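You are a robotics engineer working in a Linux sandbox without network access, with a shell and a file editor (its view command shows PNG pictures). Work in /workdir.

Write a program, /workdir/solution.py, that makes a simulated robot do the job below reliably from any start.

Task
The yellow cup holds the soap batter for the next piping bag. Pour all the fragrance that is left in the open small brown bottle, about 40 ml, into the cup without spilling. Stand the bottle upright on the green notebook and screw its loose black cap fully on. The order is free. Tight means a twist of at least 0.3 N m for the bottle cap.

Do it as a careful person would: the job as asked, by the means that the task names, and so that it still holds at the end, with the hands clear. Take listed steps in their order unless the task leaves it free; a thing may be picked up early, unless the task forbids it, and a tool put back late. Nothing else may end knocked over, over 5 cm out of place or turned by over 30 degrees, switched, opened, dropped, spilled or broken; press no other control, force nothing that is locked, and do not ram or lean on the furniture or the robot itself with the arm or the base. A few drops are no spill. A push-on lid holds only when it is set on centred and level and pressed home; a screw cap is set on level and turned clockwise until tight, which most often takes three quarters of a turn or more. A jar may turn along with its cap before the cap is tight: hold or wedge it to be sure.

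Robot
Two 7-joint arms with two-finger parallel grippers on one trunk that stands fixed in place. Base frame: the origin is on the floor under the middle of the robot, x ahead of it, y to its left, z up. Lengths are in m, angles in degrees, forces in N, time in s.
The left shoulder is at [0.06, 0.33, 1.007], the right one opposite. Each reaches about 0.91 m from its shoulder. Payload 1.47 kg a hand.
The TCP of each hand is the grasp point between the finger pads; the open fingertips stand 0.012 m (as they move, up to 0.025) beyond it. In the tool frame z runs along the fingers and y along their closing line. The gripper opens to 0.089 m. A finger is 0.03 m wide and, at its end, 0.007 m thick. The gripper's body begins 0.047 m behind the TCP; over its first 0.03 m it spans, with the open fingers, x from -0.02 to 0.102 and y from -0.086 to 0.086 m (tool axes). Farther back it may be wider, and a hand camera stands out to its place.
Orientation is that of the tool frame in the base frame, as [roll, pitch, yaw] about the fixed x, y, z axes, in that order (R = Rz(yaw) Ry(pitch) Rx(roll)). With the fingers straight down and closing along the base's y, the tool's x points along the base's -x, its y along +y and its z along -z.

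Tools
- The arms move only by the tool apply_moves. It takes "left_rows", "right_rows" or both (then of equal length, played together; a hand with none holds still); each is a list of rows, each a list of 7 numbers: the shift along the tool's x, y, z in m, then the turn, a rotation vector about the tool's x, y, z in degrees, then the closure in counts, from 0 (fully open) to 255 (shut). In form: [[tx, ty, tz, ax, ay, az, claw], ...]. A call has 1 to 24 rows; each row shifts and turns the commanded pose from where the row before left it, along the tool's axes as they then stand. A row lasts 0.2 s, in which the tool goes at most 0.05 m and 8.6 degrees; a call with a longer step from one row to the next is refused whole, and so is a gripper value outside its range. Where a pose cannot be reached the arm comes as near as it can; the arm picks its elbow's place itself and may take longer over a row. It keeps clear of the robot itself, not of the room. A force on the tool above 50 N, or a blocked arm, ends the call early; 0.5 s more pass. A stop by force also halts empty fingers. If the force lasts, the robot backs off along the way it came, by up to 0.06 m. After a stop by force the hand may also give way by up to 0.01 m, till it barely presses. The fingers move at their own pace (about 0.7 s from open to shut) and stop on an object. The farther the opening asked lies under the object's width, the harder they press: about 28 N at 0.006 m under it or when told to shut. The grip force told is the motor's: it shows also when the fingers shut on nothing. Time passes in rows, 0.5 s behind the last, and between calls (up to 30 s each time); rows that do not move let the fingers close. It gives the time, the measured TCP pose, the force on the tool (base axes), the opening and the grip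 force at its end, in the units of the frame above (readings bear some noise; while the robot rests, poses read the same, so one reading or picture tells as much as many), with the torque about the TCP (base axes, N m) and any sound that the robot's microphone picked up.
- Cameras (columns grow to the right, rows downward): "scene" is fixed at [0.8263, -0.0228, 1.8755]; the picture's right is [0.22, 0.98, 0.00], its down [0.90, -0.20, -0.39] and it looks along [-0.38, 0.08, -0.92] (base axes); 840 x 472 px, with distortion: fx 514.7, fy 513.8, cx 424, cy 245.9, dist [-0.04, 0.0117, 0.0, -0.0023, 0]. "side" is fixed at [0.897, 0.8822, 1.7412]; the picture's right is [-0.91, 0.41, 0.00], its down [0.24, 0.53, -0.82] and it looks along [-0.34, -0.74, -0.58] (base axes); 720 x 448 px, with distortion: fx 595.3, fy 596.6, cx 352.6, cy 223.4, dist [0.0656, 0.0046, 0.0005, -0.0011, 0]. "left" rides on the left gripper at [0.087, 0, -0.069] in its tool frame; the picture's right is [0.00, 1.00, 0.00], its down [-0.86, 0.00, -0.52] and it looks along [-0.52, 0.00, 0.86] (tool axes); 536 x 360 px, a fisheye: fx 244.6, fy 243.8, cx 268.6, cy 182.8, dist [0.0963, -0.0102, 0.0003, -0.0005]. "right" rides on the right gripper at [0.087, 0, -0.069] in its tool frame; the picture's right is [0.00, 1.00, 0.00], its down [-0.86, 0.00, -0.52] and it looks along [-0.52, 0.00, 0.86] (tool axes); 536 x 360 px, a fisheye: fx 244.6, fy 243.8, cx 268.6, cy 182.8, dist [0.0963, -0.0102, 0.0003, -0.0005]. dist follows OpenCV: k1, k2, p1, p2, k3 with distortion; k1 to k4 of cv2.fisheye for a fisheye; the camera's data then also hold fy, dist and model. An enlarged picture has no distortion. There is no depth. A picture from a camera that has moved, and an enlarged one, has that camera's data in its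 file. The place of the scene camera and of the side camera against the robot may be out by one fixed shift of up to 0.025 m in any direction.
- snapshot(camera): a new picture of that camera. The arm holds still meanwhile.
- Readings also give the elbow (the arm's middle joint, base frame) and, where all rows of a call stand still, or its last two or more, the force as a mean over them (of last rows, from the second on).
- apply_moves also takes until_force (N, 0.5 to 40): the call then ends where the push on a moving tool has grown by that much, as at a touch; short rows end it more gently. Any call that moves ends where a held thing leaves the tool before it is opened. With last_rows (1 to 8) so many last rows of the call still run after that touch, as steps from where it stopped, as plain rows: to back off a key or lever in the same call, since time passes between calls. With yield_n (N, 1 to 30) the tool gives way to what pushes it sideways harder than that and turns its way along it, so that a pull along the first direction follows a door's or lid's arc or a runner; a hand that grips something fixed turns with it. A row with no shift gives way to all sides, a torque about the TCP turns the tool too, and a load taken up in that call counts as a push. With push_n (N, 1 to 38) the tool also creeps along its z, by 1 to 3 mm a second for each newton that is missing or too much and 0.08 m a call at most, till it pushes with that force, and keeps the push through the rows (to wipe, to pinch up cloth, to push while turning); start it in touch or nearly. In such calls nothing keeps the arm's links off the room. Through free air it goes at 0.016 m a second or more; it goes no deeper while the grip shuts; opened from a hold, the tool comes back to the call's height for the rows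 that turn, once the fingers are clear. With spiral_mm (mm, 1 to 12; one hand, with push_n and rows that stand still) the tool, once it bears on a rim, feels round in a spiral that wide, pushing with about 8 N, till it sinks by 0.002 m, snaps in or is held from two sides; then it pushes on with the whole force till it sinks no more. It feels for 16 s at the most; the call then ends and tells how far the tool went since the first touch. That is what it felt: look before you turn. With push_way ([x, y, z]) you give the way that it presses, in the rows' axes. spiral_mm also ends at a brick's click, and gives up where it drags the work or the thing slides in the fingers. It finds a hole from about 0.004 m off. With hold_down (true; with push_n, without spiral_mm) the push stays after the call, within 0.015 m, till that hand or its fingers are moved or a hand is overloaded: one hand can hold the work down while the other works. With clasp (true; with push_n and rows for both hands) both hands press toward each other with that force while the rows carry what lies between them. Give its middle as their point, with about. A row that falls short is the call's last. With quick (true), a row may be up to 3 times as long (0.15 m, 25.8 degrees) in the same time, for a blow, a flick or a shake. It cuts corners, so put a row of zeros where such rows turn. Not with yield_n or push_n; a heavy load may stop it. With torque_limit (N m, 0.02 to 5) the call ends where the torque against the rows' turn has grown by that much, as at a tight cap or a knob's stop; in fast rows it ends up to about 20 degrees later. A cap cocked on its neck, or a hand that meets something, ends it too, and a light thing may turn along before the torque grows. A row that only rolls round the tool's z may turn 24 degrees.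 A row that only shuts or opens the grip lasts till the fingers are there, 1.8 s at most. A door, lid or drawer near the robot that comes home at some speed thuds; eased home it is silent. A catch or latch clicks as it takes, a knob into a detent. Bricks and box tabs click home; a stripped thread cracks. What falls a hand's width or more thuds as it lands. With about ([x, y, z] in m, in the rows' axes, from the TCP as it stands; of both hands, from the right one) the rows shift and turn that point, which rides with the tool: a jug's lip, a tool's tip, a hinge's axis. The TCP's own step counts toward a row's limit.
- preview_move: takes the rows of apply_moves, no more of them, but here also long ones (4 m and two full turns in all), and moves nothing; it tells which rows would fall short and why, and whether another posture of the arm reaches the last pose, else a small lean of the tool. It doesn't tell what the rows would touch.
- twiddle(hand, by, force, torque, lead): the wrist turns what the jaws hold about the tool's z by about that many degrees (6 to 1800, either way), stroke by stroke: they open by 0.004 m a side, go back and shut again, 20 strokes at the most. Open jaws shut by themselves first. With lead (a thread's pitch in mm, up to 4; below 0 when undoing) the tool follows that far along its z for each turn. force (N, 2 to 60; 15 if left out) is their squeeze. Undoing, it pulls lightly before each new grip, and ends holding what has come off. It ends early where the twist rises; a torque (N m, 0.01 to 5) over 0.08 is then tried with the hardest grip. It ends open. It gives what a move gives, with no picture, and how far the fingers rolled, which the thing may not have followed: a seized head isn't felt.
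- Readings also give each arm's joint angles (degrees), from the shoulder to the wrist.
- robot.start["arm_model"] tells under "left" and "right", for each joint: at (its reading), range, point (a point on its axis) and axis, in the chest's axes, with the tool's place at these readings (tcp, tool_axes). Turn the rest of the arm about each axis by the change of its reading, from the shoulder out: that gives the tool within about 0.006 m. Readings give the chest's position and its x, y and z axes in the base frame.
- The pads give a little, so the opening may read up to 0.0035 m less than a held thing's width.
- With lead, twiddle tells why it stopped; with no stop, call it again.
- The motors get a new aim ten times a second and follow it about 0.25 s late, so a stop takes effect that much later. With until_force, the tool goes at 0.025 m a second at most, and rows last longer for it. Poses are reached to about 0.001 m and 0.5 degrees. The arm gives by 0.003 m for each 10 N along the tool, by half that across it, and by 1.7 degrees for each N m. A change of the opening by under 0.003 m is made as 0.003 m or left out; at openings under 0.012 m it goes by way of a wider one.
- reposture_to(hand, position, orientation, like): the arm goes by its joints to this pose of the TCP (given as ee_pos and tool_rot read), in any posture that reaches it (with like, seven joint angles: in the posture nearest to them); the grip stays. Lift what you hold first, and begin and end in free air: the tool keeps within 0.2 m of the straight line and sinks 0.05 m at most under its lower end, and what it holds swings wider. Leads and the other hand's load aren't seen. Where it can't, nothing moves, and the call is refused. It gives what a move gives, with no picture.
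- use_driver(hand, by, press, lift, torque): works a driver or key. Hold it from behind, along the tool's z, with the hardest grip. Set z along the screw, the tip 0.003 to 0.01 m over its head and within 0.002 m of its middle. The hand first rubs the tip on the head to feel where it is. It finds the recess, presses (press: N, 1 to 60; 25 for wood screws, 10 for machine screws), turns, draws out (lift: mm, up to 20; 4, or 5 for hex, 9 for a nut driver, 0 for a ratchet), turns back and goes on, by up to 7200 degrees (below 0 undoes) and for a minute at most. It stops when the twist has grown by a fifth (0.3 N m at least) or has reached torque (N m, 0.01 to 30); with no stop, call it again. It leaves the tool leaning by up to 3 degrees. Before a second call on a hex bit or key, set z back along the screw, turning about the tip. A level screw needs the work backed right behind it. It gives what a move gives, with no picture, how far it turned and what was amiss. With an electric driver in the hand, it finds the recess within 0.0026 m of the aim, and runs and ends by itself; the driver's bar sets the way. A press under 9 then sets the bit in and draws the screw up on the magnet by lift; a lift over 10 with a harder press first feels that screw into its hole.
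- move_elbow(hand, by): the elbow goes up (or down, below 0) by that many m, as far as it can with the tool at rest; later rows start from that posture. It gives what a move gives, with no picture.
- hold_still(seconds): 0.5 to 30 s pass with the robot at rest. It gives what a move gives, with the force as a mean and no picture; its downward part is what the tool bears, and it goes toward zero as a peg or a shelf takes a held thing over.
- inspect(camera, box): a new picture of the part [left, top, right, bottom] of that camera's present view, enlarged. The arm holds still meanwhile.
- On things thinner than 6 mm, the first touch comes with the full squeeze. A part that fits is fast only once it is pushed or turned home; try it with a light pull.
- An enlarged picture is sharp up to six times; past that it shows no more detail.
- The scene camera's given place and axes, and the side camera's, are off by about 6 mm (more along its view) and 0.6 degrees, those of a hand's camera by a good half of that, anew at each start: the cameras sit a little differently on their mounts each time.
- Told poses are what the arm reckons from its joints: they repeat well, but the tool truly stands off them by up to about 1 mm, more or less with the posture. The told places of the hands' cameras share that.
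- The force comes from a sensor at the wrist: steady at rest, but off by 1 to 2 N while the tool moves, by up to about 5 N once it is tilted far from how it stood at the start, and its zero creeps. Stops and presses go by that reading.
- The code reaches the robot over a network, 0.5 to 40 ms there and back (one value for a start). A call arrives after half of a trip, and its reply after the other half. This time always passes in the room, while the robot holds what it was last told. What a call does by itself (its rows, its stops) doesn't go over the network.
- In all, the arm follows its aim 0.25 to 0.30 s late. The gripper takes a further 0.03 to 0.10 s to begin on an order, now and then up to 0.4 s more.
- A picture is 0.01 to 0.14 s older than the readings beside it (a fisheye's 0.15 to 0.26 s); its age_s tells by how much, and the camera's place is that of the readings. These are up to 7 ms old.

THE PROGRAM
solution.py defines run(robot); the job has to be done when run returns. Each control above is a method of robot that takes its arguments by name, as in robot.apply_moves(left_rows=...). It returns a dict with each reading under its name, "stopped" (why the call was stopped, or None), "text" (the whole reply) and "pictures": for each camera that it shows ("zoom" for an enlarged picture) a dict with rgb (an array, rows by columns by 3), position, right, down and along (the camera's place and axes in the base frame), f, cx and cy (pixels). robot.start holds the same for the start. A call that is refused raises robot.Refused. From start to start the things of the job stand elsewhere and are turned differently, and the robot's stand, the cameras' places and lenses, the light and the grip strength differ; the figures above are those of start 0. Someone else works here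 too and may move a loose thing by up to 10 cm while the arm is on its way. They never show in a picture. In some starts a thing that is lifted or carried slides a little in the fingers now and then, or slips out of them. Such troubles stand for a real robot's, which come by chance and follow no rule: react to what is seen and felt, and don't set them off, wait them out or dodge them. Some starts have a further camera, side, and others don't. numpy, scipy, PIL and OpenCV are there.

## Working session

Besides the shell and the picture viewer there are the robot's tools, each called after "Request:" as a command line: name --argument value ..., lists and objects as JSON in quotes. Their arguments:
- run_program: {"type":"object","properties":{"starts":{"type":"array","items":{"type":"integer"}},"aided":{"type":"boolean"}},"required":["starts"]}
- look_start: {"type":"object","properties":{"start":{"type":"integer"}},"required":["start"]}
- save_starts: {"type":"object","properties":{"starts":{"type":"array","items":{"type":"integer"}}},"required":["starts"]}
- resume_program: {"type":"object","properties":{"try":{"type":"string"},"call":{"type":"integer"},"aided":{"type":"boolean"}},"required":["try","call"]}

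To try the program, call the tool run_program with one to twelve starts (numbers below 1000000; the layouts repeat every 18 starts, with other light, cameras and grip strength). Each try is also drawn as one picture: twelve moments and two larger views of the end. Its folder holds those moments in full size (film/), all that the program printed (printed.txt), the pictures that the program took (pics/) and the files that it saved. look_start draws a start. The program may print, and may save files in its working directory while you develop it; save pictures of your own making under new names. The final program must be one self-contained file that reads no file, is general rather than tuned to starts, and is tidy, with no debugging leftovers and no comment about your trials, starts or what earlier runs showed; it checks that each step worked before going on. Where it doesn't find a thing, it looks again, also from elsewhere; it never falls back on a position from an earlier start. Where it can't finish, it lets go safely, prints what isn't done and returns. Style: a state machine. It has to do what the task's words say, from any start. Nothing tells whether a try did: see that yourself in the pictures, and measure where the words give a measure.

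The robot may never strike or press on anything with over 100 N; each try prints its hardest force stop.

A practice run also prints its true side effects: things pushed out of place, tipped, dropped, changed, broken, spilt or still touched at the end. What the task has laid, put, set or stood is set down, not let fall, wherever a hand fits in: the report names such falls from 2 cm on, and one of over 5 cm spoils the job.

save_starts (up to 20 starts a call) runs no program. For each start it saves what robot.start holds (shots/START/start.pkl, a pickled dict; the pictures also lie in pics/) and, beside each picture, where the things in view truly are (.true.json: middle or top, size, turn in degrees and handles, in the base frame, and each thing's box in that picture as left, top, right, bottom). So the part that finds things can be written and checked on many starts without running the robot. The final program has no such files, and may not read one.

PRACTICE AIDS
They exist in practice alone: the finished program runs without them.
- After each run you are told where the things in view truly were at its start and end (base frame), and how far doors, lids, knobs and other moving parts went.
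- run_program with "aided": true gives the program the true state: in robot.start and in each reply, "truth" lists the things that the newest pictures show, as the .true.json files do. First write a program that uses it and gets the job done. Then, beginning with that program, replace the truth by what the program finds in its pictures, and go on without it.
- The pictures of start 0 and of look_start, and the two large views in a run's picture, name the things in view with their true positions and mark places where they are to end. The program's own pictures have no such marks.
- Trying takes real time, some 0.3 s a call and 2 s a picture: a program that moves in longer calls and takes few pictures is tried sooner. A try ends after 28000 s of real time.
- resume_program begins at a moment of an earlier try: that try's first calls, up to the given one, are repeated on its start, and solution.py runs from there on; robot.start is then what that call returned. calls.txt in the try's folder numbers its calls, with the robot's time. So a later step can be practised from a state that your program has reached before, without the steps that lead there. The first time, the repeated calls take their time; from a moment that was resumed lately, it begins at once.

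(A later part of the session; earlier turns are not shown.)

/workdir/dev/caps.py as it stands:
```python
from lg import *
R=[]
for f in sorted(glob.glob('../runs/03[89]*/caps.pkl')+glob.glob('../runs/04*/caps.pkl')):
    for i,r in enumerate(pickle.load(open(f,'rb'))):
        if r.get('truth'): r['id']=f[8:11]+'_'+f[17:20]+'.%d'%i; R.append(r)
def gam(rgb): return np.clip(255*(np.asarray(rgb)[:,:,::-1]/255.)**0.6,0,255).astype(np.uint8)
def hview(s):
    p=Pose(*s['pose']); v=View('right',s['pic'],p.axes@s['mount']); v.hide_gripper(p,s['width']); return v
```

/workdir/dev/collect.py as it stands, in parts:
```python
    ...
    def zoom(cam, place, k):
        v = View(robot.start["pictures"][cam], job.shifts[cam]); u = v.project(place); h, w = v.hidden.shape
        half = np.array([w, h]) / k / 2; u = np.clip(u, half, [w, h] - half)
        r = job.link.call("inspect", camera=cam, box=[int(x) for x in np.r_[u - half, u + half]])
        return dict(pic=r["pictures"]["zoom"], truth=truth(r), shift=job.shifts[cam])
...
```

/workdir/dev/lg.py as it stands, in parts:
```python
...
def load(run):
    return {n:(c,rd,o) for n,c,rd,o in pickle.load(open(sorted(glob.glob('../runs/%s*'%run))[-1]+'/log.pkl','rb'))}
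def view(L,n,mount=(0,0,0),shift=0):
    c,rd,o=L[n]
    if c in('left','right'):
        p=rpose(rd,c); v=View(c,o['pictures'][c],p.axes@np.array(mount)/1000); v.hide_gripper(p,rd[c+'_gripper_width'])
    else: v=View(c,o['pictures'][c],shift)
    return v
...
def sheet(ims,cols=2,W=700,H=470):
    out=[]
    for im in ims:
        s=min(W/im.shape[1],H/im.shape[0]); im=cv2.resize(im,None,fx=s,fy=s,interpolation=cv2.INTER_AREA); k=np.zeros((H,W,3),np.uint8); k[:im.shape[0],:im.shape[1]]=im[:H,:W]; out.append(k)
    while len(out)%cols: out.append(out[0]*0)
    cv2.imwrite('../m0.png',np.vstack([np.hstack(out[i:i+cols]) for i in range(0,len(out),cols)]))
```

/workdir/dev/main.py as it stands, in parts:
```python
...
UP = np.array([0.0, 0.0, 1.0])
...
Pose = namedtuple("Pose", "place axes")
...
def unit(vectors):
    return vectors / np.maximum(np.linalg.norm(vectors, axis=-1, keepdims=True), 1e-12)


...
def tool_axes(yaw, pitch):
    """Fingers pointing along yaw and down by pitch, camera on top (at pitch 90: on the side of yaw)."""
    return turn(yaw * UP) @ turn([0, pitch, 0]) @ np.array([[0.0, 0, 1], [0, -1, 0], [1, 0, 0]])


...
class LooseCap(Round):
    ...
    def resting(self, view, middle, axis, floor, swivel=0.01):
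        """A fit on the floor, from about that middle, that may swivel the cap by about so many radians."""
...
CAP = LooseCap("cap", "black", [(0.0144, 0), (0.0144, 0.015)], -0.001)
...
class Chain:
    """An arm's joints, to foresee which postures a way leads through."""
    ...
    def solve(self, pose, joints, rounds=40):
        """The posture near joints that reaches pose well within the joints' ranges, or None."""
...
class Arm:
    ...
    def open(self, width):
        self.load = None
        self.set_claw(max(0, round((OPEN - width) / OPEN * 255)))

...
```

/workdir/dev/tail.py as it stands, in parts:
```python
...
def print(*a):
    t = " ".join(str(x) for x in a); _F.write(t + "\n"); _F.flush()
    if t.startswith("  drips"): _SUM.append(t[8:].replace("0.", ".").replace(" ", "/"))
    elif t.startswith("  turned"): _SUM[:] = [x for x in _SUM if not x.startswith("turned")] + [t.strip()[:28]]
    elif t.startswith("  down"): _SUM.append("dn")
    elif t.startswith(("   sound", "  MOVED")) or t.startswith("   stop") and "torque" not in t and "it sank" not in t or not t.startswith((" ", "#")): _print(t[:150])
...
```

Request:
run_program --starts '[103,104,106,110,111,112,113,115,116,117]' --aided true

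```text
start 103: the program ran to its end; ended at 306 s after 270 calls; force stops 0; side effects: none; picture: runs/049_start103/film.png
truly, at the start (base frame, m): fragrance bottle middle [0.778, 0.065, 0.956], turned -125.0 degrees; plastic cup middle [0.68, 0.207, 0.959], turned -161.0 degrees; notebook middle [0.629, -0.259, 0.906], turned 151.0 degrees
truly, at the end (base frame, m): fragrance bottle middle [0.624, -0.26, 0.969], turned -155.0 degrees; plastic cup middle [0.68, 0.207, 0.959], turned -161.0 degrees; notebook middle [0.629, -0.259, 0.906], turned 151.0 degrees; silicone spatula middle [0.588, -0.58, 0.904], turned -6.0 degrees; teaspoon middle [0.63, -0.47, 0.907], turned -15.0 degrees
truly, parts that move: yellow clip bar turns from 0 (shut) to 60 (open) degrees: 52 at the start, 52 to 52 on the way, 52 at the end; tare key slides from 0 (shut) to 2 (open) mm: -0 at the start, -0 to -0 on the way, -0 at the end; yellow clip hook turns from 0 (shut) to 20 (open) degrees: -0 at the start, -0 to -0 on the way, -0 at the end; top right unit drawer slides from 0 (shut) to 475 (open) mm: 0 at the start, 0 to 0 on the way, 0 at the end
FAULT drop_rise
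seat_cap: the held thing left the tool (injected)
take_cap: the cap lies otherwise than expected, tilted by 180 degrees
take_cap: the cap is not between the fingers
recover: the right hand does not come up
recover: the right hand does not come up
recover: the right hand does not come up
recover: the right hand does not come up
recover: the right hand does not come up
recover: the right hand does not come up
take_cap: the cap is not between the fingers
recover: the right hand does not come up
recover: the right hand does not come up
recover: the right hand does not come up
recover: the right hand does not come up
recover: the right hand does not come up
recover: the right hand does not come up
Not done: screwing the cap tight.
cpu 19 dn dn dn

start 104: the program ran to its end; ended at 154 s after 133 calls; force stops 0; side effects: fragrance is still touched; picture: runs/049_start104/film.png
truly, at the start (base frame, m): fragrance bottle middle [0.666, -0.036, 0.956], turned 61.0 degrees; plastic cup middle [0.666, 0.157, 0.959], turned -36.0 degrees; notebook middle [0.57, -0.298, 0.906], turned 105.0 degrees; bottle cap middle [0.55, 0.0, 0.908], turned -90.0 degrees
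truly, at the end (base frame, m): fragrance bottle middle [0.571, -0.302, 0.969], turned 21.0 degrees; plastic cup middle [0.666, 0.157, 0.959], turned -36.0 degrees; notebook middle [0.57, -0.298, 0.906], turned 105.0 degrees; bottle cap middle [0.571, -0.302, 1.023], turned -90.0 degrees; teaspoon middle [0.63, -0.52, 0.907], turned -15.0 degrees; tare key middle [0.812, -0.349, 0.935], slid to -0.0 (shut 0.0, open 0.002); star nozzle middle [0.819, -0.16, 0.909], turned -163.0 degrees; silicone spatula middle [0.587, -0.63, 0.904], turned -6.0 degrees; digital scale middle [0.911, -0.363, 0.921], turned -135.0 degrees; clear piping bag middle [0.974, -0.16, 0.908]; batter jug middle [0.811, -0.671, 0.973], turned 30.0 degrees
truly, parts that move: tare key slides from 0 (shut) to 2 (open) mm: -0 at the start, -0 to -0 on the way, -0 at the end; yellow clip bar turns from 0 (shut) to 60 (open) degrees: 52 at the start, 52 to 52 on the way, 52 at the end; yellow clip hook turns from 0 (shut) to 20 (open) degrees: -0 at the start, -0 to -0 on the way, -0 at the end; top right unit drawer slides from 0 (shut) to 475 (open) mm: 0 at the start, 0 to 0 on the way, 0 at the end
FAULT bottle
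take_bottle: the bottle is not where it was seen
reached screwing err [-0.9 -0.1 -2.5] tilt 0
The job is done.
cpu 12 dn dn

start 106: the program ran to its end; ended at 137 s after 115 calls; force stops 0; side effects: fragrance is still touched; picture: runs/049_start106/film.png
truly, at the start (base frame, m): fragrance bottle middle [0.687, 0.007, 0.956], turned -162.0 degrees; plastic cup middle [0.593, 0.141, 0.959], turned -167.0 degrees; notebook middle [0.498, -0.312, 0.906], turned -157.0 degrees; bottle cap middle [0.5, 0.0, 0.908], turned -90.0 degrees
truly, at the end (base frame, m): fragrance bottle middle [0.492, -0.324, 0.969], turned 158.0 degrees; plastic cup middle [0.593, 0.141, 0.959], turned -167.0 degrees; notebook middle [0.498, -0.312, 0.906], turned -157.0 degrees; bottle cap middle [0.492, -0.324, 1.023], turned -90.0 degrees; teaspoon middle [0.58, -0.52, 0.907], turned -15.0 degrees; tare key middle [0.762, -0.349, 0.935], slid to -0.0 (shut 0.0, open 0.002); silicone spatula middle [0.537, -0.63, 0.904], turned -6.0 degrees; star nozzle middle [0.769, -0.16, 0.909], turned -163.0 degrees; digital scale middle [0.861, -0.363, 0.921], turned -135.0 degrees; batter jug middle [0.761, -0.671, 0.973], turned 30.0 degrees
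truly, parts that move: tare key slides from 0 (shut) to 2 (open) mm: -0 at the start, -0 to -0 on the way, -0 at the end; yellow clip bar turns from 0 (shut) to 60 (open) degrees: 52 at the start, 52 to 52 on the way, 52 at the end; yellow clip hook turns from 0 (shut) to 20 (open) degrees: -0 at the start, -0 to -0 on the way, -0 at the end; top right unit drawer slides from 0 (shut) to 475 (open) mm: 0 at the start, 0 to 0 on the way, 0 at the end
FAULT notebook
  MOVED {'notebook': Notebook(middle=array([ 0.5, -0.3,  0.9]), corners=array([[ 0.4, -0.3],
       [ 0.5, -0.4],
       [ 0.6, -0.4],
       [ 0.5, -
reached screwing err [-0.9  1.4 -1.0] tilt 0
The job is done.
cpu 12 dn

start 110: the program ran to its end; ended at 294 s after 231 calls; force stops 0; side effects: none; picture: runs/049_start110/film.png
truly, at the start (base frame, m): fragrance bottle middle [0.633, 0.053, 0.956], turned 16.0 degrees; plastic cup middle [0.637, 0.31, 0.959], turned -178.0 degrees; notebook middle [0.582, -0.232, 0.906], turned -5.0 degrees; bottle cap middle [0.5, 0.05, 0.908], turned -90.0 degrees
truly, at the end (base frame, m): fragrance bottle middle [0.584, -0.236, 0.969], turned -19.0 degrees; plastic cup middle [0.637, 0.31, 0.959], turned -178.0 degrees; notebook middle [0.582, -0.232, 0.906], turned -5.0 degrees; silicone spatula middle [0.538, -0.58, 0.904], turned -6.0 degrees; teaspoon middle [0.58, -0.47, 0.907], turned -15.0 degrees; bottle cap middle [0.584, -0.236, 1.02], turned -86.0 degrees
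truly, parts that move: tare key slides from 0 (shut) to 2 (open) mm: -0 at the start, -0 to -0 on the way, -0 at the end; yellow clip bar turns from 0 (shut) to 60 (open) degrees: 52 at the start, 52 to 52 on the way, 52 at the end; yellow clip hook turns from 0 (shut) to 20 (open) degrees: -0 at the start, -0 to -0 on the way, -0 at the end
FAULT screw
screw_cap: injected
The cap is tight at 0.43 N m, after 358 degrees.
The job is done.
cpu 16 dn dn dn

start 111: the program ran to its end; ended at 355 s after 271 calls; force stops 0; side effects: none; picture: runs/049_start111/film.png
truly, at the start (base frame, m): fragrance bottle middle [0.763, 0.052, 0.956], turned 107.0 degrees; plastic cup middle [0.666, 0.301, 0.959], turned 48.0 degrees; notebook middle [0.534, -0.226, 0.906], turned -51.0 degrees
truly, at the end (base frame, m): fragrance bottle middle [0.54, -0.232, 0.969], turned 69.0 degrees; plastic cup middle [0.666, 0.301, 0.959], turned 48.0 degrees; notebook middle [0.534, -0.226, 0.906], turned -51.0 degrees; bottle cap middle [0.54, -0.232, 1.02], turned 51.0 degrees; silicone spatula middle [0.587, -0.58, 0.904], turned -6.0 degrees; teaspoon middle [0.63, -0.47, 0.907], turned -15.0 degrees
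truly, parts that move: tare key slides from 0 (shut) to 2 (open) mm: -0 at the start, -0 to -0 on the way, -0 at the end; yellow clip bar turns from 0 (shut) to 60 (open) degrees: 52 at the start, 52 to 52 on the way, 52 at the end; yellow clip hook turns from 0 (shut) to 20 (open) degrees: -0 at the start, -0 to -0 on the way, -0 at the end; top right unit drawer slides from 0 (shut) to 475 (open) mm: 0 at the start, 0 to 0 on the way, 0 at the end
FAULT ease
ease_cap: the cap bound before it was down
The cap is tight at 0.43 N m, after 369 degrees.
The job is done.
cpu 12 dn dn dn

start 112: the program ran to its end; ended at 607 s after 541 calls; force stops 0; side effects: none; picture: runs/049_start112/film.png
truly, at the start (base frame, m): fragrance bottle middle [0.624, 0.016, 0.956], turned 159.0 degrees; plastic cup middle [0.575, 0.141, 0.959], turned 20.0 degrees; notebook middle [0.499, -0.324, 0.906], turned 8.0 degrees; bottle cap middle [0.45, 0.0, 0.908], turned -90.0 degrees
truly, at the end (base frame, m): fragrance bottle middle [0.505, -0.328, 0.969], turned 122.0 degrees; plastic cup middle [0.575, 0.141, 0.959], turned 20.0 degrees; notebook middle [0.499, -0.324, 0.906], turned 8.0 degrees; teaspoon middle [0.53, -0.52, 0.907], turned -15.0 degrees; silicone spatula middle [0.488, -0.63, 0.904], turned -6.0 degrees; bottle cap middle [0.599, -0.425, 0.915], turned -110.0 degrees
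truly, parts that move: yellow clip bar turns from 0 (shut) to 60 (open) degrees: 52 at the start, 52 to 52 on the way, 52 at the end; tare key slides from 0 (shut) to 2 (open) mm: -0 at the start, -0 to -0 on the way, -0 at the end; yellow clip hook turns from 0 (shut) to 20 (open) degrees: -0 at the start, -0 to -0 on the way, -0 at the end; top right unit drawer slides from 0 (shut) to 475 (open) mm: 0 at the start, 0 to 0 on the way, 0 at the end
FAULT drop_rise
seat_cap: the held thing left the tool (injected)
take_cap: the cap lies otherwise than expected, tilted by 90 degrees
take_cap: the cap is not between the fingers
take_cap: the cap is not between the fingers
take_cap: the cap is not between the fingers
take_cap: the cap is not between the fingers
take_cap: the cap is not between the fingers
take_cap: the cap is not between the fingers
take_cap: the cap is not between the fingers
take_cap: the cap is not between the fingers
take_cap: the cap is not between the fingers
take_cap: the cap is not between the fingers
take_cap: the cap is not between the fingers
take_cap: the cap is not between the fingers
take_cap: the cap is not between the fingers
take_cap: the cap is not between the fingers
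Not done: screwing the cap tight.
cpu 53 dn dn

start 113: the program ran to its end; ended at 1127 s after 673 calls; force stops 0; side effects: none; picture: runs/049_start113/film.png
truly, at the start (base frame, m): fragrance bottle middle [0.655, 0.026, 0.956], turned -178.0 degrees; plastic cup middle [0.666, 0.197, 0.959], turned -30.0 degrees; notebook middle [0.531, -0.137, 0.906], turned 99.0 degrees; bottle cap middle [0.55, 0.0, 0.908], turned -90.0 degrees
truly, at the end (base frame, m): fragrance bottle middle [0.537, -0.136, 0.969], turned 153.0 degrees; plastic cup middle [0.666, 0.197, 0.959], turned -30.0 degrees; notebook middle [0.531, -0.137, 0.906], turned 99.0 degrees; silicone spatula middle [0.588, -0.63, 0.904], turned -6.0 degrees; teaspoon middle [0.63, -0.52, 0.907], turned -15.0 degrees
truly, parts that move: tare key slides from 0 (shut) to 2 (open) mm: -0 at the start, -0 to -0 on the way, -0 at the end; yellow clip bar turns from 0 (shut) to 60 (open) degrees: 52 at the start, 52 to 52 on the way, 52 at the end; yellow clip hook turns from 0 (shut) to 20 (open) degrees: -0 at the start, -0 to -0 on the way, -0 at the end
FAULT drop_rise
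seat_cap: the held thing left the tool (injected)
carry_to_notebook: no way to the notebook is clear
carry_to_notebook: no way to the notebook is clear
carry_to_notebook: no way to the notebook is clear
carry_to_notebook: no way to the notebook is clear
carry_to_notebook: no way to the notebook is clear
carry_to_notebook: no way to the notebook is clear
carry_to_notebook: no way to the notebook is clear
carry_to_notebook: no way to the notebook is clear
carry_to_notebook: no way to the notebook is clear
carry_to_notebook: no way to the notebook is clear
carry_to_notebook: no way to the notebook is clear
carry_to_notebook: no way to the notebook is clear
carry_to_notebook: no way to the notebook is clear
carry_to_notebook: no way to the notebook is clear
carry_to_notebook: no way to the notebook is clear
Not done: screwing the cap tight.
cpu 699 dn dn dn dn dn dn dn dn dn dn dn dn dn dn dn dn dn

start 115: the program ran to its end; ended at 299 s after 244 calls; force stops 0; side effects: fragrance is still touched; picture: runs/049_start115/film.png
truly, at the start (base frame, m): fragrance bottle middle [0.63, 0.067, 0.956], turned -62.0 degrees; plastic cup middle [0.598, 0.305, 0.959], turned 89.0 degrees; notebook middle [0.566, -0.316, 0.906], turned -40.0 degrees; bottle cap middle [0.5, 0.0, 0.908], turned -90.0 degrees
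truly, at the end (base frame, m): fragrance bottle middle [0.573, -0.319, 0.969], turned -99.0 degrees; plastic cup middle [0.598, 0.305, 0.959], turned 89.0 degrees; notebook middle [0.566, -0.316, 0.906], turned -40.0 degrees; bottle cap middle [0.573, -0.319, 1.023], turned -36.0 degrees; tare key middle [0.762, -0.349, 0.935], slid to -0.0 (shut 0.0, open 0.002); teaspoon middle [0.58, -0.52, 0.907], turned -15.0 degrees; star nozzle middle [0.769, -0.16, 0.909], turned -163.0 degrees; digital scale middle [0.861, -0.363, 0.921], turned -135.0 degrees; silicone spatula middle [0.538, -0.63, 0.904], turned -6.0 degrees; clear piping bag middle [0.924, -0.16, 0.908]; batter jug middle [0.761, -0.671, 0.973], turned 30.0 degrees; top right unit drawer middle [0.617, -0.7, 0.779], slid to 0.0 (shut 0.0, open 0.475)
truly, parts that move: yellow clip bar turns from 0 (shut) to 60 (open) degrees: 52 at the start, 52 to 52 on the way, 52 at the end; yellow clip hook turns from 0 (shut) to 20 (open) degrees: -0 at the start, -0 to -0 on the way, -0 at the end; tare key slides from 0 (shut) to 2 (open) mm: -0 at the start, -0 to -0 on the way, -0 at the end; top right unit drawer slides from 0 (shut) to 475 (open) mm: 0 at the start, 0 to 0 on the way, 0 at the end
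FAULT side
carry_cap: injected
take_cap: the cap lies otherwise than expected, tilted by 180 degrees
reached screwing err [-0.9 -0.2 -1.1] tilt 0
The job is done.
cpu 19 dn dn dn

start 116: the program ran to its end; ended at 176 s after 145 calls; force stops 0; side effects: none; picture: runs/049_start116/film.png
truly, at the start (base frame, m): fragrance bottle middle [0.68, 0.13, 0.956], turned -68.0 degrees; plastic cup middle [0.652, 0.276, 0.959], turned -126.0 degrees; notebook middle [0.536, -0.241, 0.906], turned -96.0 degrees; bottle cap middle [0.55, 0.05, 0.908], turned -90.0 degrees
truly, at the end (base frame, m): fragrance bottle middle [0.531, -0.251, 0.969], turned -112.0 degrees; plastic cup middle [0.652, 0.276, 0.959], turned -126.0 degrees; notebook middle [0.536, -0.241, 0.906], turned -96.0 degrees; bottle cap middle [0.531, -0.251, 1.023], turned -91.0 degrees; silicone spatula middle [0.587, -0.58, 0.904], turned -6.0 degrees; teaspoon middle [0.63, -0.47, 0.907], turned -15.0 degrees
truly, parts that move: yellow clip bar turns from 0 (shut) to 60 (open) degrees: 52 at the start, 52 to 52 on the way, 52 at the end; yellow clip hook turns from 0 (shut) to 20 (open) degrees: -0 at the start, -0 to -0 on the way, -0 at the end; tare key slides from 0 (shut) to 2 (open) mm: -0 at the start, -0 to -0 on the way, -0 at the end; top right unit drawer slides from 0 (shut) to 475 (open) mm: 0 at the start, 0 to 0 on the way, 0 at the end
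FAULT off4
reached turning err [-1.0 -1.6  0.2] tilt 0
screw_cap: enough
The job is done.
cpu 11 dn SP dn

start 117: the program ran to its end; ended at 199 s after 153 calls; force stops 0; side effects: none; picture: runs/049_start117/film.png
truly, at the start (base frame, m): fragrance bottle middle [0.598, 0.061, 0.956], turned 163.0 degrees; plastic cup middle [0.622, 0.265, 0.959], turned 86.0 degrees; notebook middle [0.563, -0.308, 0.906], turned -89.0 degrees; bottle cap middle [0.5, 0.0, 0.908], turned -90.0 degrees
truly, at the end (base frame, m): fragrance bottle middle [0.562, -0.321, 0.969], turned 122.0 degrees; plastic cup middle [0.622, 0.265, 0.959], turned 86.0 degrees; notebook middle [0.563, -0.308, 0.906], turned -89.0 degrees; bottle cap middle [0.562, -0.321, 1.023], turned -90.0 degrees; teaspoon middle [0.58, -0.52, 0.907], turned -15.0 degrees; silicone spatula middle [0.537, -0.63, 0.904], turned -6.0 degrees
truly, parts that move: yellow clip bar turns from 0 (shut) to 60 (open) degrees: 52 at the start, 52 to 52 on the way, 52 at the end; yellow clip hook turns from 0 (shut) to 20 (open) degrees: -0 at the start, -0 to -0 on the way, -0 at the end; tare key slides from 0 (shut) to 2 (open) mm: -0 at the start, -0 to -0 on the way, -0 at the end; top right unit drawer slides from 0 (shut) to 475 (open) mm: 0 at the start, 0 to 0 on the way, 0 at the end
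FAULT off10
reached turning err [-1.3 -2.1 -0.2] tilt 0
screw_cap: enough
The job is done.
cpu 14 dn SP dn
```

```bash
cd /workdir; sed -n '/injected/,$p' runs/049_start103/trace.txt | head -50; echo; sed -n '/injected/,$p' runs/049_start112/trace.txt | head -40;  echo; sed -n '/injected/,$p' runs/049_start113/trace.txt | head -24
```

```text
seat_cap: the held thing left the tool (injected)
# recover 112 t 138.3
  feel True z 0.9597 foot 0.9114
  down {'bottle': [623, -259, 911], 'cup': [671, 208, 898]}
# survey 129 t 161.8
  find cap scene err [-2.3 -3.7 -8.2] tilt 151 False
# take_cap 133 t 164.8
take_cap: the cap lies otherwise than expected, tilted by 180 degrees
# recover 143 t 173.4
# survey 150 t 183.4
  find cap scene err [-2.2 -3.7 -8.2] tilt 151 False
# take_cap 155 t 186.7
  confirm cap err [-1.3 -1.8  4.8] tilt 151 [ -0.0  -0.0 -10.0]
  feel True z 0.9230 
take_cap: the cap is not between the fingers
# recover 173 t 208.3
recover: the right hand does not come up
# recover 178 t 214.0
recover: the right hand does not come up
# recover 183 t 218.4
recover: the right hand does not come up
# recover 188 t 222.8
recover: the right hand does not come up
# recover 193 t 227.1
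recover: the right hand does not come up
# recover 198 t 231.5
recover: the right hand does not come up
# recover 203 t 235.9
# survey 210 t 244.6
  find cap scene err [-2.3 -3.7 -8.2] tilt 151 False
# take_cap 214 t 247.6
  confirm cap err [-1.2 -1.5  4.8] tilt 151 [ -0.0  -0.0 -10.0]
  feel True z 0.9229 
take_cap: the cap is not between the fingers
# recover 233 t 270.0
recover: the right hand does not come up
# recover 238 t 275.5
recover: the right hand does not come up
# recover 243 t 279.9
recover: the right hand does not come up
# recover 248 t 284.2
recover: the right hand does not come up
# recover 253 t 288.6
recover: the right hand does not come up
# recover 258 t 293.0
recover: the right hand does not come up
# recover 263 t 297.3
Not done: screwing the cap tight.
cpu 19 dn dn dn

seat_cap: the held thing left the tool (injected)
# recover 109 t 129.4
  feel True z 0.9609 foot 0.9128
  down {'bottle': [504, -328, 912], 'cup': [577, 139, 899]}
# survey 126 t 153.5
  find cap scene err [ 5.4 -2.1  5.2] tilt 90 False
# take_cap 130 t 156.4
take_cap: the cap lies otherwise than expected, tilted by 90 degrees
# recover 140 t 164.0
# survey 147 t 173.4
  find cap scene err [ 5.4 -2.2  5.2] tilt 90 False
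# take_cap 151 t 176.3
  confirm cap err [-0.2 -1.2 -7.8] tilt 90 [-9.3  3.6  0.0]
  feel True z 0.9278 
take_cap: the cap is not between the fingers
# recover 168 t 194.3
# survey 175 t 203.8
  find cap scene err [ 5.4 -2.1  5.2] tilt 90 False
# take_cap 179 t 206.6
  confirm cap err [-0.2 -1.3 -7.8] tilt 90 [-9.3  3.6  0.0]
  feel True z 0.9277 
take_cap: the cap is not between the fingers
# recover 196 t 224.8
# survey 203 t 234.2
  find cap scene err [ 5.4 -2.1  5.2] tilt 90 False
# take_cap 207 t 236.9
  confirm cap err [-0.0 -1.5 -7.8] tilt 90 [-9.4  3.5 -0.0]
  feel True z 0.9280 
take_cap: the cap is not between the fingers
# recover 225 t 255.9
# survey 232 t 265.3
  find cap scene err [ 5.4 -2.1  5.2] tilt 90 False
# take_cap 236 t 268.2
  confirm cap err [-0.0 -1.6 -7.8] tilt 90 [-9.3  3.6 -0.0]
  feel True z 0.9277 
take_cap: the cap is not between the fingers
# recover 253 t 286.5
# survey 260 t 296.1
  find cap scene err [ 5.4 -2.1  5.2] tilt 90 False
# take_cap 264 t 299.0

seat_cap: the held thing left the tool (injected)
# recover 102 t 122.3
  feel True z 0.9619 foot 0.9137
  down {'bottle': [533, -137, 913], 'cup': [668, 198, 900]}
# survey 119 t 145.9
  find cap scene err [-33.1 703.8  -7.0] tilt 90 False
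# take_bottle 124 t 148.5
  confirm bottle err [0.1 0.6 0.0] tilt 0
  confirm bottle err [-0.4  0.4  0.0] tilt 0
  confirm bottle err [-1.1  0.3  0.0] tilt 0
  confirm bottle err [-0.8 -0.2  0.0] tilt 0
# carry_to_notebook 145 t 169.5
carry_to_notebook: no way to the notebook is clear
# recover 145 t 169.5
  feel True z 0.9632 foot 0.9130
  down {'cup': [665, 199, 900], 'cap': [829, 500, 900], 'bottle': [533, -137, 913]}
# survey 155 t 211.6
  find cap scene err [-33.1 703.8  -7.0] tilt 90 False
# take_bottle 161 t 214.3
  confirm bottle err [0.3 0.2 0.0] tilt 0
  confirm bottle err [-0.8  0.3  0.0] tilt 0
  confirm bottle err [-1.2 -0.2  0.0] tilt 0
  confirm bottle err [-0.7 -0.7  0.0] tilt 0
# carry_to_notebook 183 t 235.8
```

```bash
cd /workdir/dev; cat > s7.py <<'E'
from lg import *
from caps import gam
ims=[]
for run,k in (('049_start103',2),('049_start112',3)):
    L=load(run); ns=[n for n in sorted(L) if n>0 and L[n][0]=='right' and .04<L[n][1]['right_gripper_width']<.06]
    print(run,ns)
    for n in ns[1:1+k]:
        t=[t for t in L[n][2]['truth'] if t['name']=='bottle cap']; print(n,L[n][1]['right_ee_pos'],L[n][1]['right_tool_rot'],t and (t[0]['centre'],t[0]['tilt']),L[n][1]['right_joint angles'])
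        ims.append(gam(L[n][2]['pictures']['right']['rgb']))
fs=sorted(glob.glob('../runs/049_start113/pics/*zoom.png')); print(len(fs)); 
ims.append(gam(cv2.imread(fs[4])[:,:,::-1]))
sheet(ims,cols=3,W=536,H=360)
E
python s7.py
```

```text
049_start103 [83, 173, 233]
173 [0.7225, -0.3021, 0.9262] [179.9, -0.2, -18.7] ([0.713, -0.297, 0.914], 151) [12.4, 43.3, -16.9, 62.9, 11.7, 75.2, 15.6]
233 [0.7226, -0.3021, 0.9255] [-179.9, 0.0, -18.5] ([0.713, -0.297, 0.914], 151) [12.2, 43.4, -16.7, 62.7, 11.8, 75.4, 15.3]
049_start112 [80, 168, 196, 225, 253, 281, 309, 337, 365, 393, 421, 449, 477, 505, 534]
168 [0.5909, -0.4236, 0.9308] [179.9, -24.0, -21.0] ([0.599, -0.425, 0.915], 90) [28.3, 3.0, -37.6, 129.5, -7.6, 24.9, 18.5]
196 [0.5911, -0.4238, 0.9308] [179.7, -23.8, -20.9] ([0.599, -0.425, 0.915], 90) [28.2, 3.1, -37.4, 129.2, -7.6, 25.2, 18.4]
225 [0.5914, -0.4231, 0.9308] [-179.7, -24.0, -21.3] ([0.599, -0.425, 0.915], 90) [28.2, 3.0, -37.5, 129.4, -6.8, 24.8, 17.9]
38
```

View /workdir/m0.png

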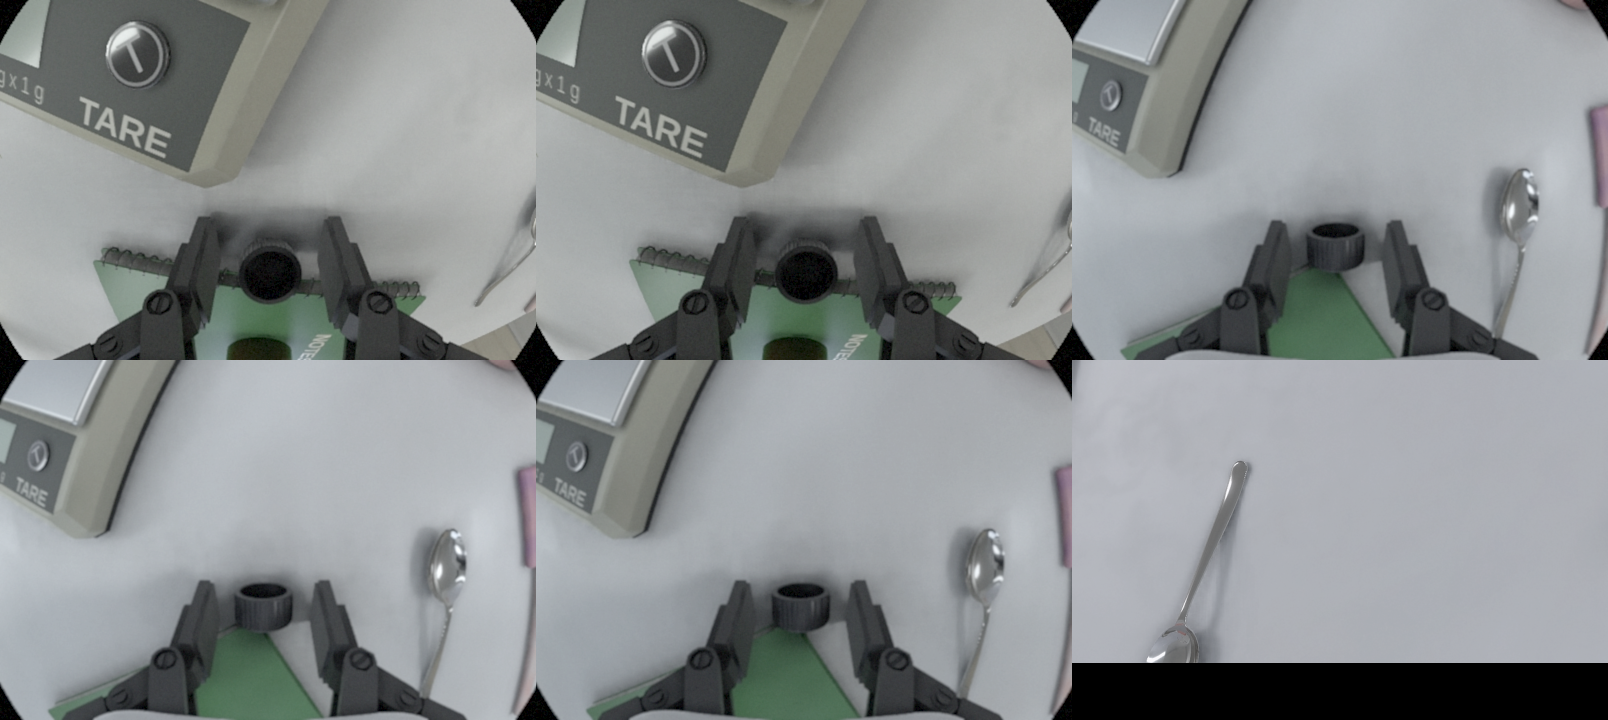

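```bash
cd /workdir/dev; cat > s8.py <<'E'
from lg import *
from caps import gam
import json
fs=sorted(glob.glob('../runs/049_start113/pics/*.png')); ims=[]
fs=[f for f in fs if 119<int(f.split('/')[-1].split('_')[0])<125]; print(fs)
for f in fs: ims.append(gam(cv2.imread(f)[:,:,::-1]))
sheet(ims,cols=2,W=700,H=400)
L=load('049_start112'); mr=[L[n][2][3] for n in L if n<0][-1]
v=view(L,168,mr*1000); axis=unit(np.array([-9.3,3.6,0]))
for fl in (.899,.9,.903,.906):
    f=CAP.resting(v,np.array([.599,-.4262,.9144]),axis,fl); print(f)
L=load('049_start103'); mr=[L[n][2][3] for n in L if n<0][-1]
v=view(L,173,mr*1000)
for fl in (.9,.911):
    f=CAP.resting(v,np.array([.712,-.299,.918]),-UP,fl); print(f)
import pickle
st=pickle.load(open(sorted(glob.glob('../shots/*/start.pkl'))[0],'rb')); ch=Chain(st,'right')
for x,z in ((.712,1.05),(.7225,1.055),(.7225,1.04),(.7225,1.025),(.6625,1.12)):
    print(x,z,ch.solve(Pose(np.array([x,-.302,z]),tool_axes(-18.7+180,90)),[12.4, 43.3, -16.9, 62.9, 11.7, 75.2, 15.6]),ch.solve(Pose(np.array([x,-.302,z]),tool_axes(-18.7,90)),[12.4, 43.3, -16.9, 62.9, 11.7, 75.2, 15.6]))
print(ch.limits)
E
python s8.py; sed -n 173,184p ../runs/049_start103/calls.txt; sed -n 200,208p ../runs/049_start103/calls.txt
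```

```text
[]
173 208.4 s snapshot
174 209.2 s apply_moves
175 209.9 s apply_moves
176 212.1 s apply_moves
177 213.0 s apply_moves
178 214.0 s hold_still
179 214.8 s apply_moves
180 215.7 s apply_moves
181 216.4 s apply_moves
182 217.4 s apply_moves
183 218.4 s hold_still
184 219.2 s apply_moves
200 233.2 s apply_moves
201 233.9 s apply_moves
202 234.8 s apply_moves
203 235.9 s hold_still
204 236.6 s apply_moves
205 237.6 s apply_moves
206 238.3 s apply_moves
207 239.2 s apply_moves
208 240.3 s hold_stillTraceback (most recent call last):
  File "/workdir/dev/s8.py", line 7, in <module>
    sheet(ims,cols=2,W=700,H=400)
    ~~~~~^^^^^^^^^^^^^^^^^^^^^^^^
  File "/workdir/dev/lg.py", line 27, in sheet
    cv2.imwrite('../m0.png',np.vstack([np.hstack(out[i:i+cols]) for i in range(0,len(out),cols)]))
                            ~~~~~~~~~^^^^^^^^^^^^^^^^^^^^^^^^^^^^^^^^^^^^^^^^^^^^^^^^^^^^^^^^^^^^
    return _nx.concatenate(arrs, 0, dtype=dtype, casting=casting)
           ~~~~~~~~~~~~~~~^^^^^^^^^^^^^^^^^^^^^^^^^^^^^^^^^^^^^^^
ValueError: need at least one array to concatenate
```

View /workdir/m0.png

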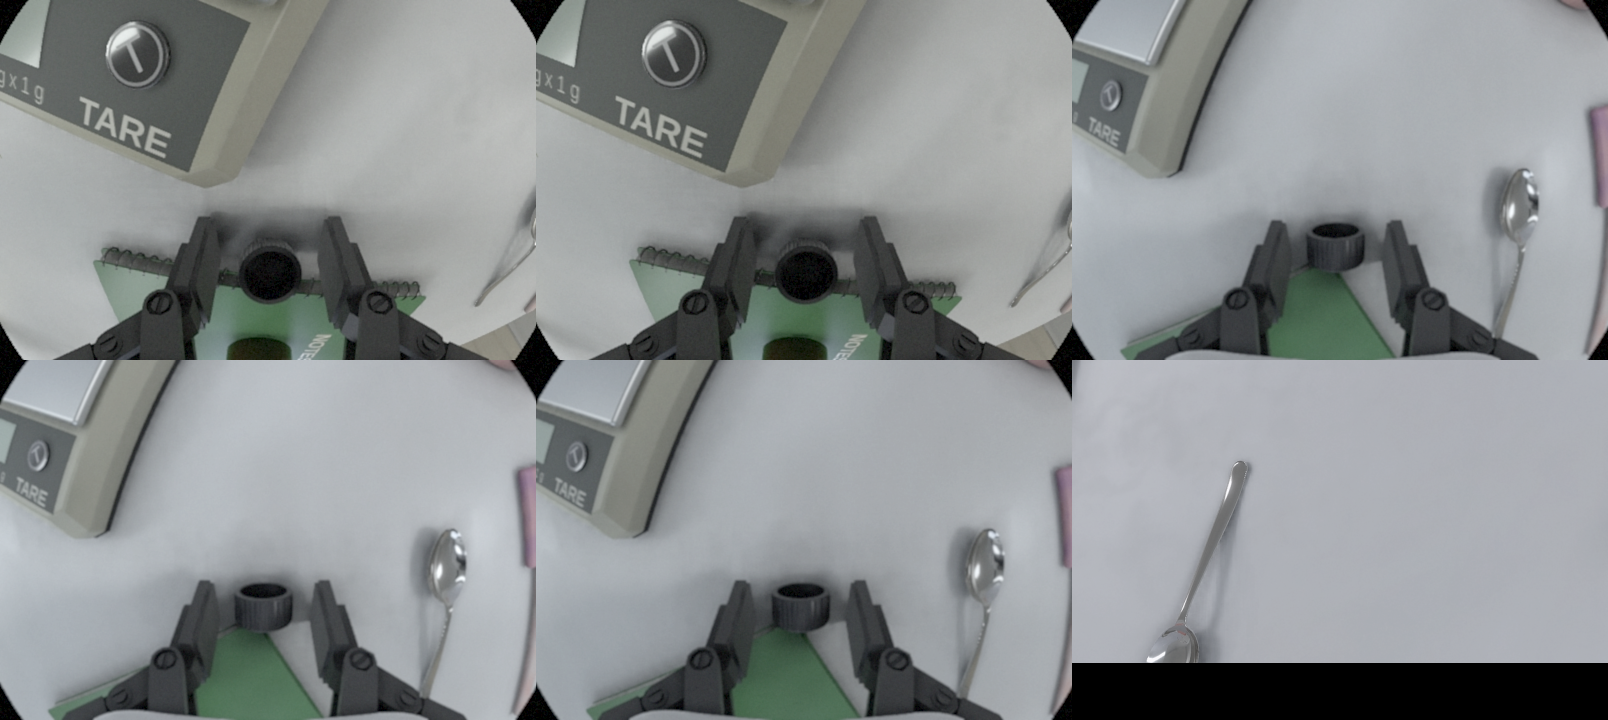

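```bash
cd /workdir/dev; ls ../runs/049_start113/pics | grep png | tail -22 | tr '\n' ' '; python - <<'E'
s=open('s8.py').read()
s=s.replace("fs=[f for f in fs if 119<int(f.split('/')[-1].split('_')[0])<125]; print(fs)","z=[i for i,f in enumerate(fs) if 'zoom' in f]; k=z[-1]; fs=fs[k-3:k+1]; print(fs)")
open('s8.py','w').write(s)
E
python s8.py
```

```text
614_left.png 629_scene.png 630_zoom.png 631_zoom.png 638_left.png 639_scene.png 642_left.png 643_scene.png 647_left.png 648_scene.png 651_left.png 666_scene.png 667_zoom.png 668_zoom.png 669_zoom.png 676_left.png 677_scene.png 680_left.png 681_scene.png 685_left.png 686_scene.png 689_left.png ['../runs/049_start113/pics/666_scene.png', '../runs/049_start113/pics/667_zoom.png', '../runs/049_start113/pics/668_zoom.png', '../runs/049_start113/pics/669_zoom.png']
Find(foot=array([ 0.6, -0.4,  0.9]), axis=array([-0.9,  0.4,  0. ]), match=0.2724631070935325, seen=1.0)
Find(foot=array([ 0.6, -0.4,  0.9]), axis=array([-0.9,  0.4,  0. ]), match=0.28112168884324445, seen=1.0)
Find(foot=array([ 0.6, -0.4,  0.9]), axis=array([-0.9,  0.4,  0. ]), match=0.3198895903673509, seen=1.0)
Find(foot=array([ 0.6, -0.4,  0.9]), axis=array([-0.9,  0.4,  0. ]), match=0.3316583938631604, seen=1.0)
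Find(foot=array([ 0.7, -0.3,  0.9]), axis=array([ 0.,  0., -1.]), match=0.36301679016999894, seen=1.0)
Find(foot=array([ 0.7, -0.3,  0.9]), axis=array([ 0.,  0., -1.]), match=0.3276349330812138, seen=1.0)
0.712 1.05 [  -1.5   47.1   11.6   34.7   -8.5   98.7 -156.2] [  8.3  46.9 -16.5  35.5  12.1  98.5  17.4]
0.7225 1.055 None None
0.7225 1.04 None None
0.7225 1.025 [  -1.8   48.5   11.8   36.5   -8.9   95.5 -156.1] [  8.3  48.5 -16.3  37.   12.2  95.5  17.2]
0.6625 1.12 [  -2.5   34.7   11.    43.5   -6.3  102.3 -156.1] [ 11.5  34.8 -18.7  44.2  10.8 102.2  17. ]
[[-161.  161.]
 [-102.  104.]
 [-161.  161.]
 [  11.  167.]
 [-161.  161.]
 [ -81.  164.]
 [-161.  161.]]
```

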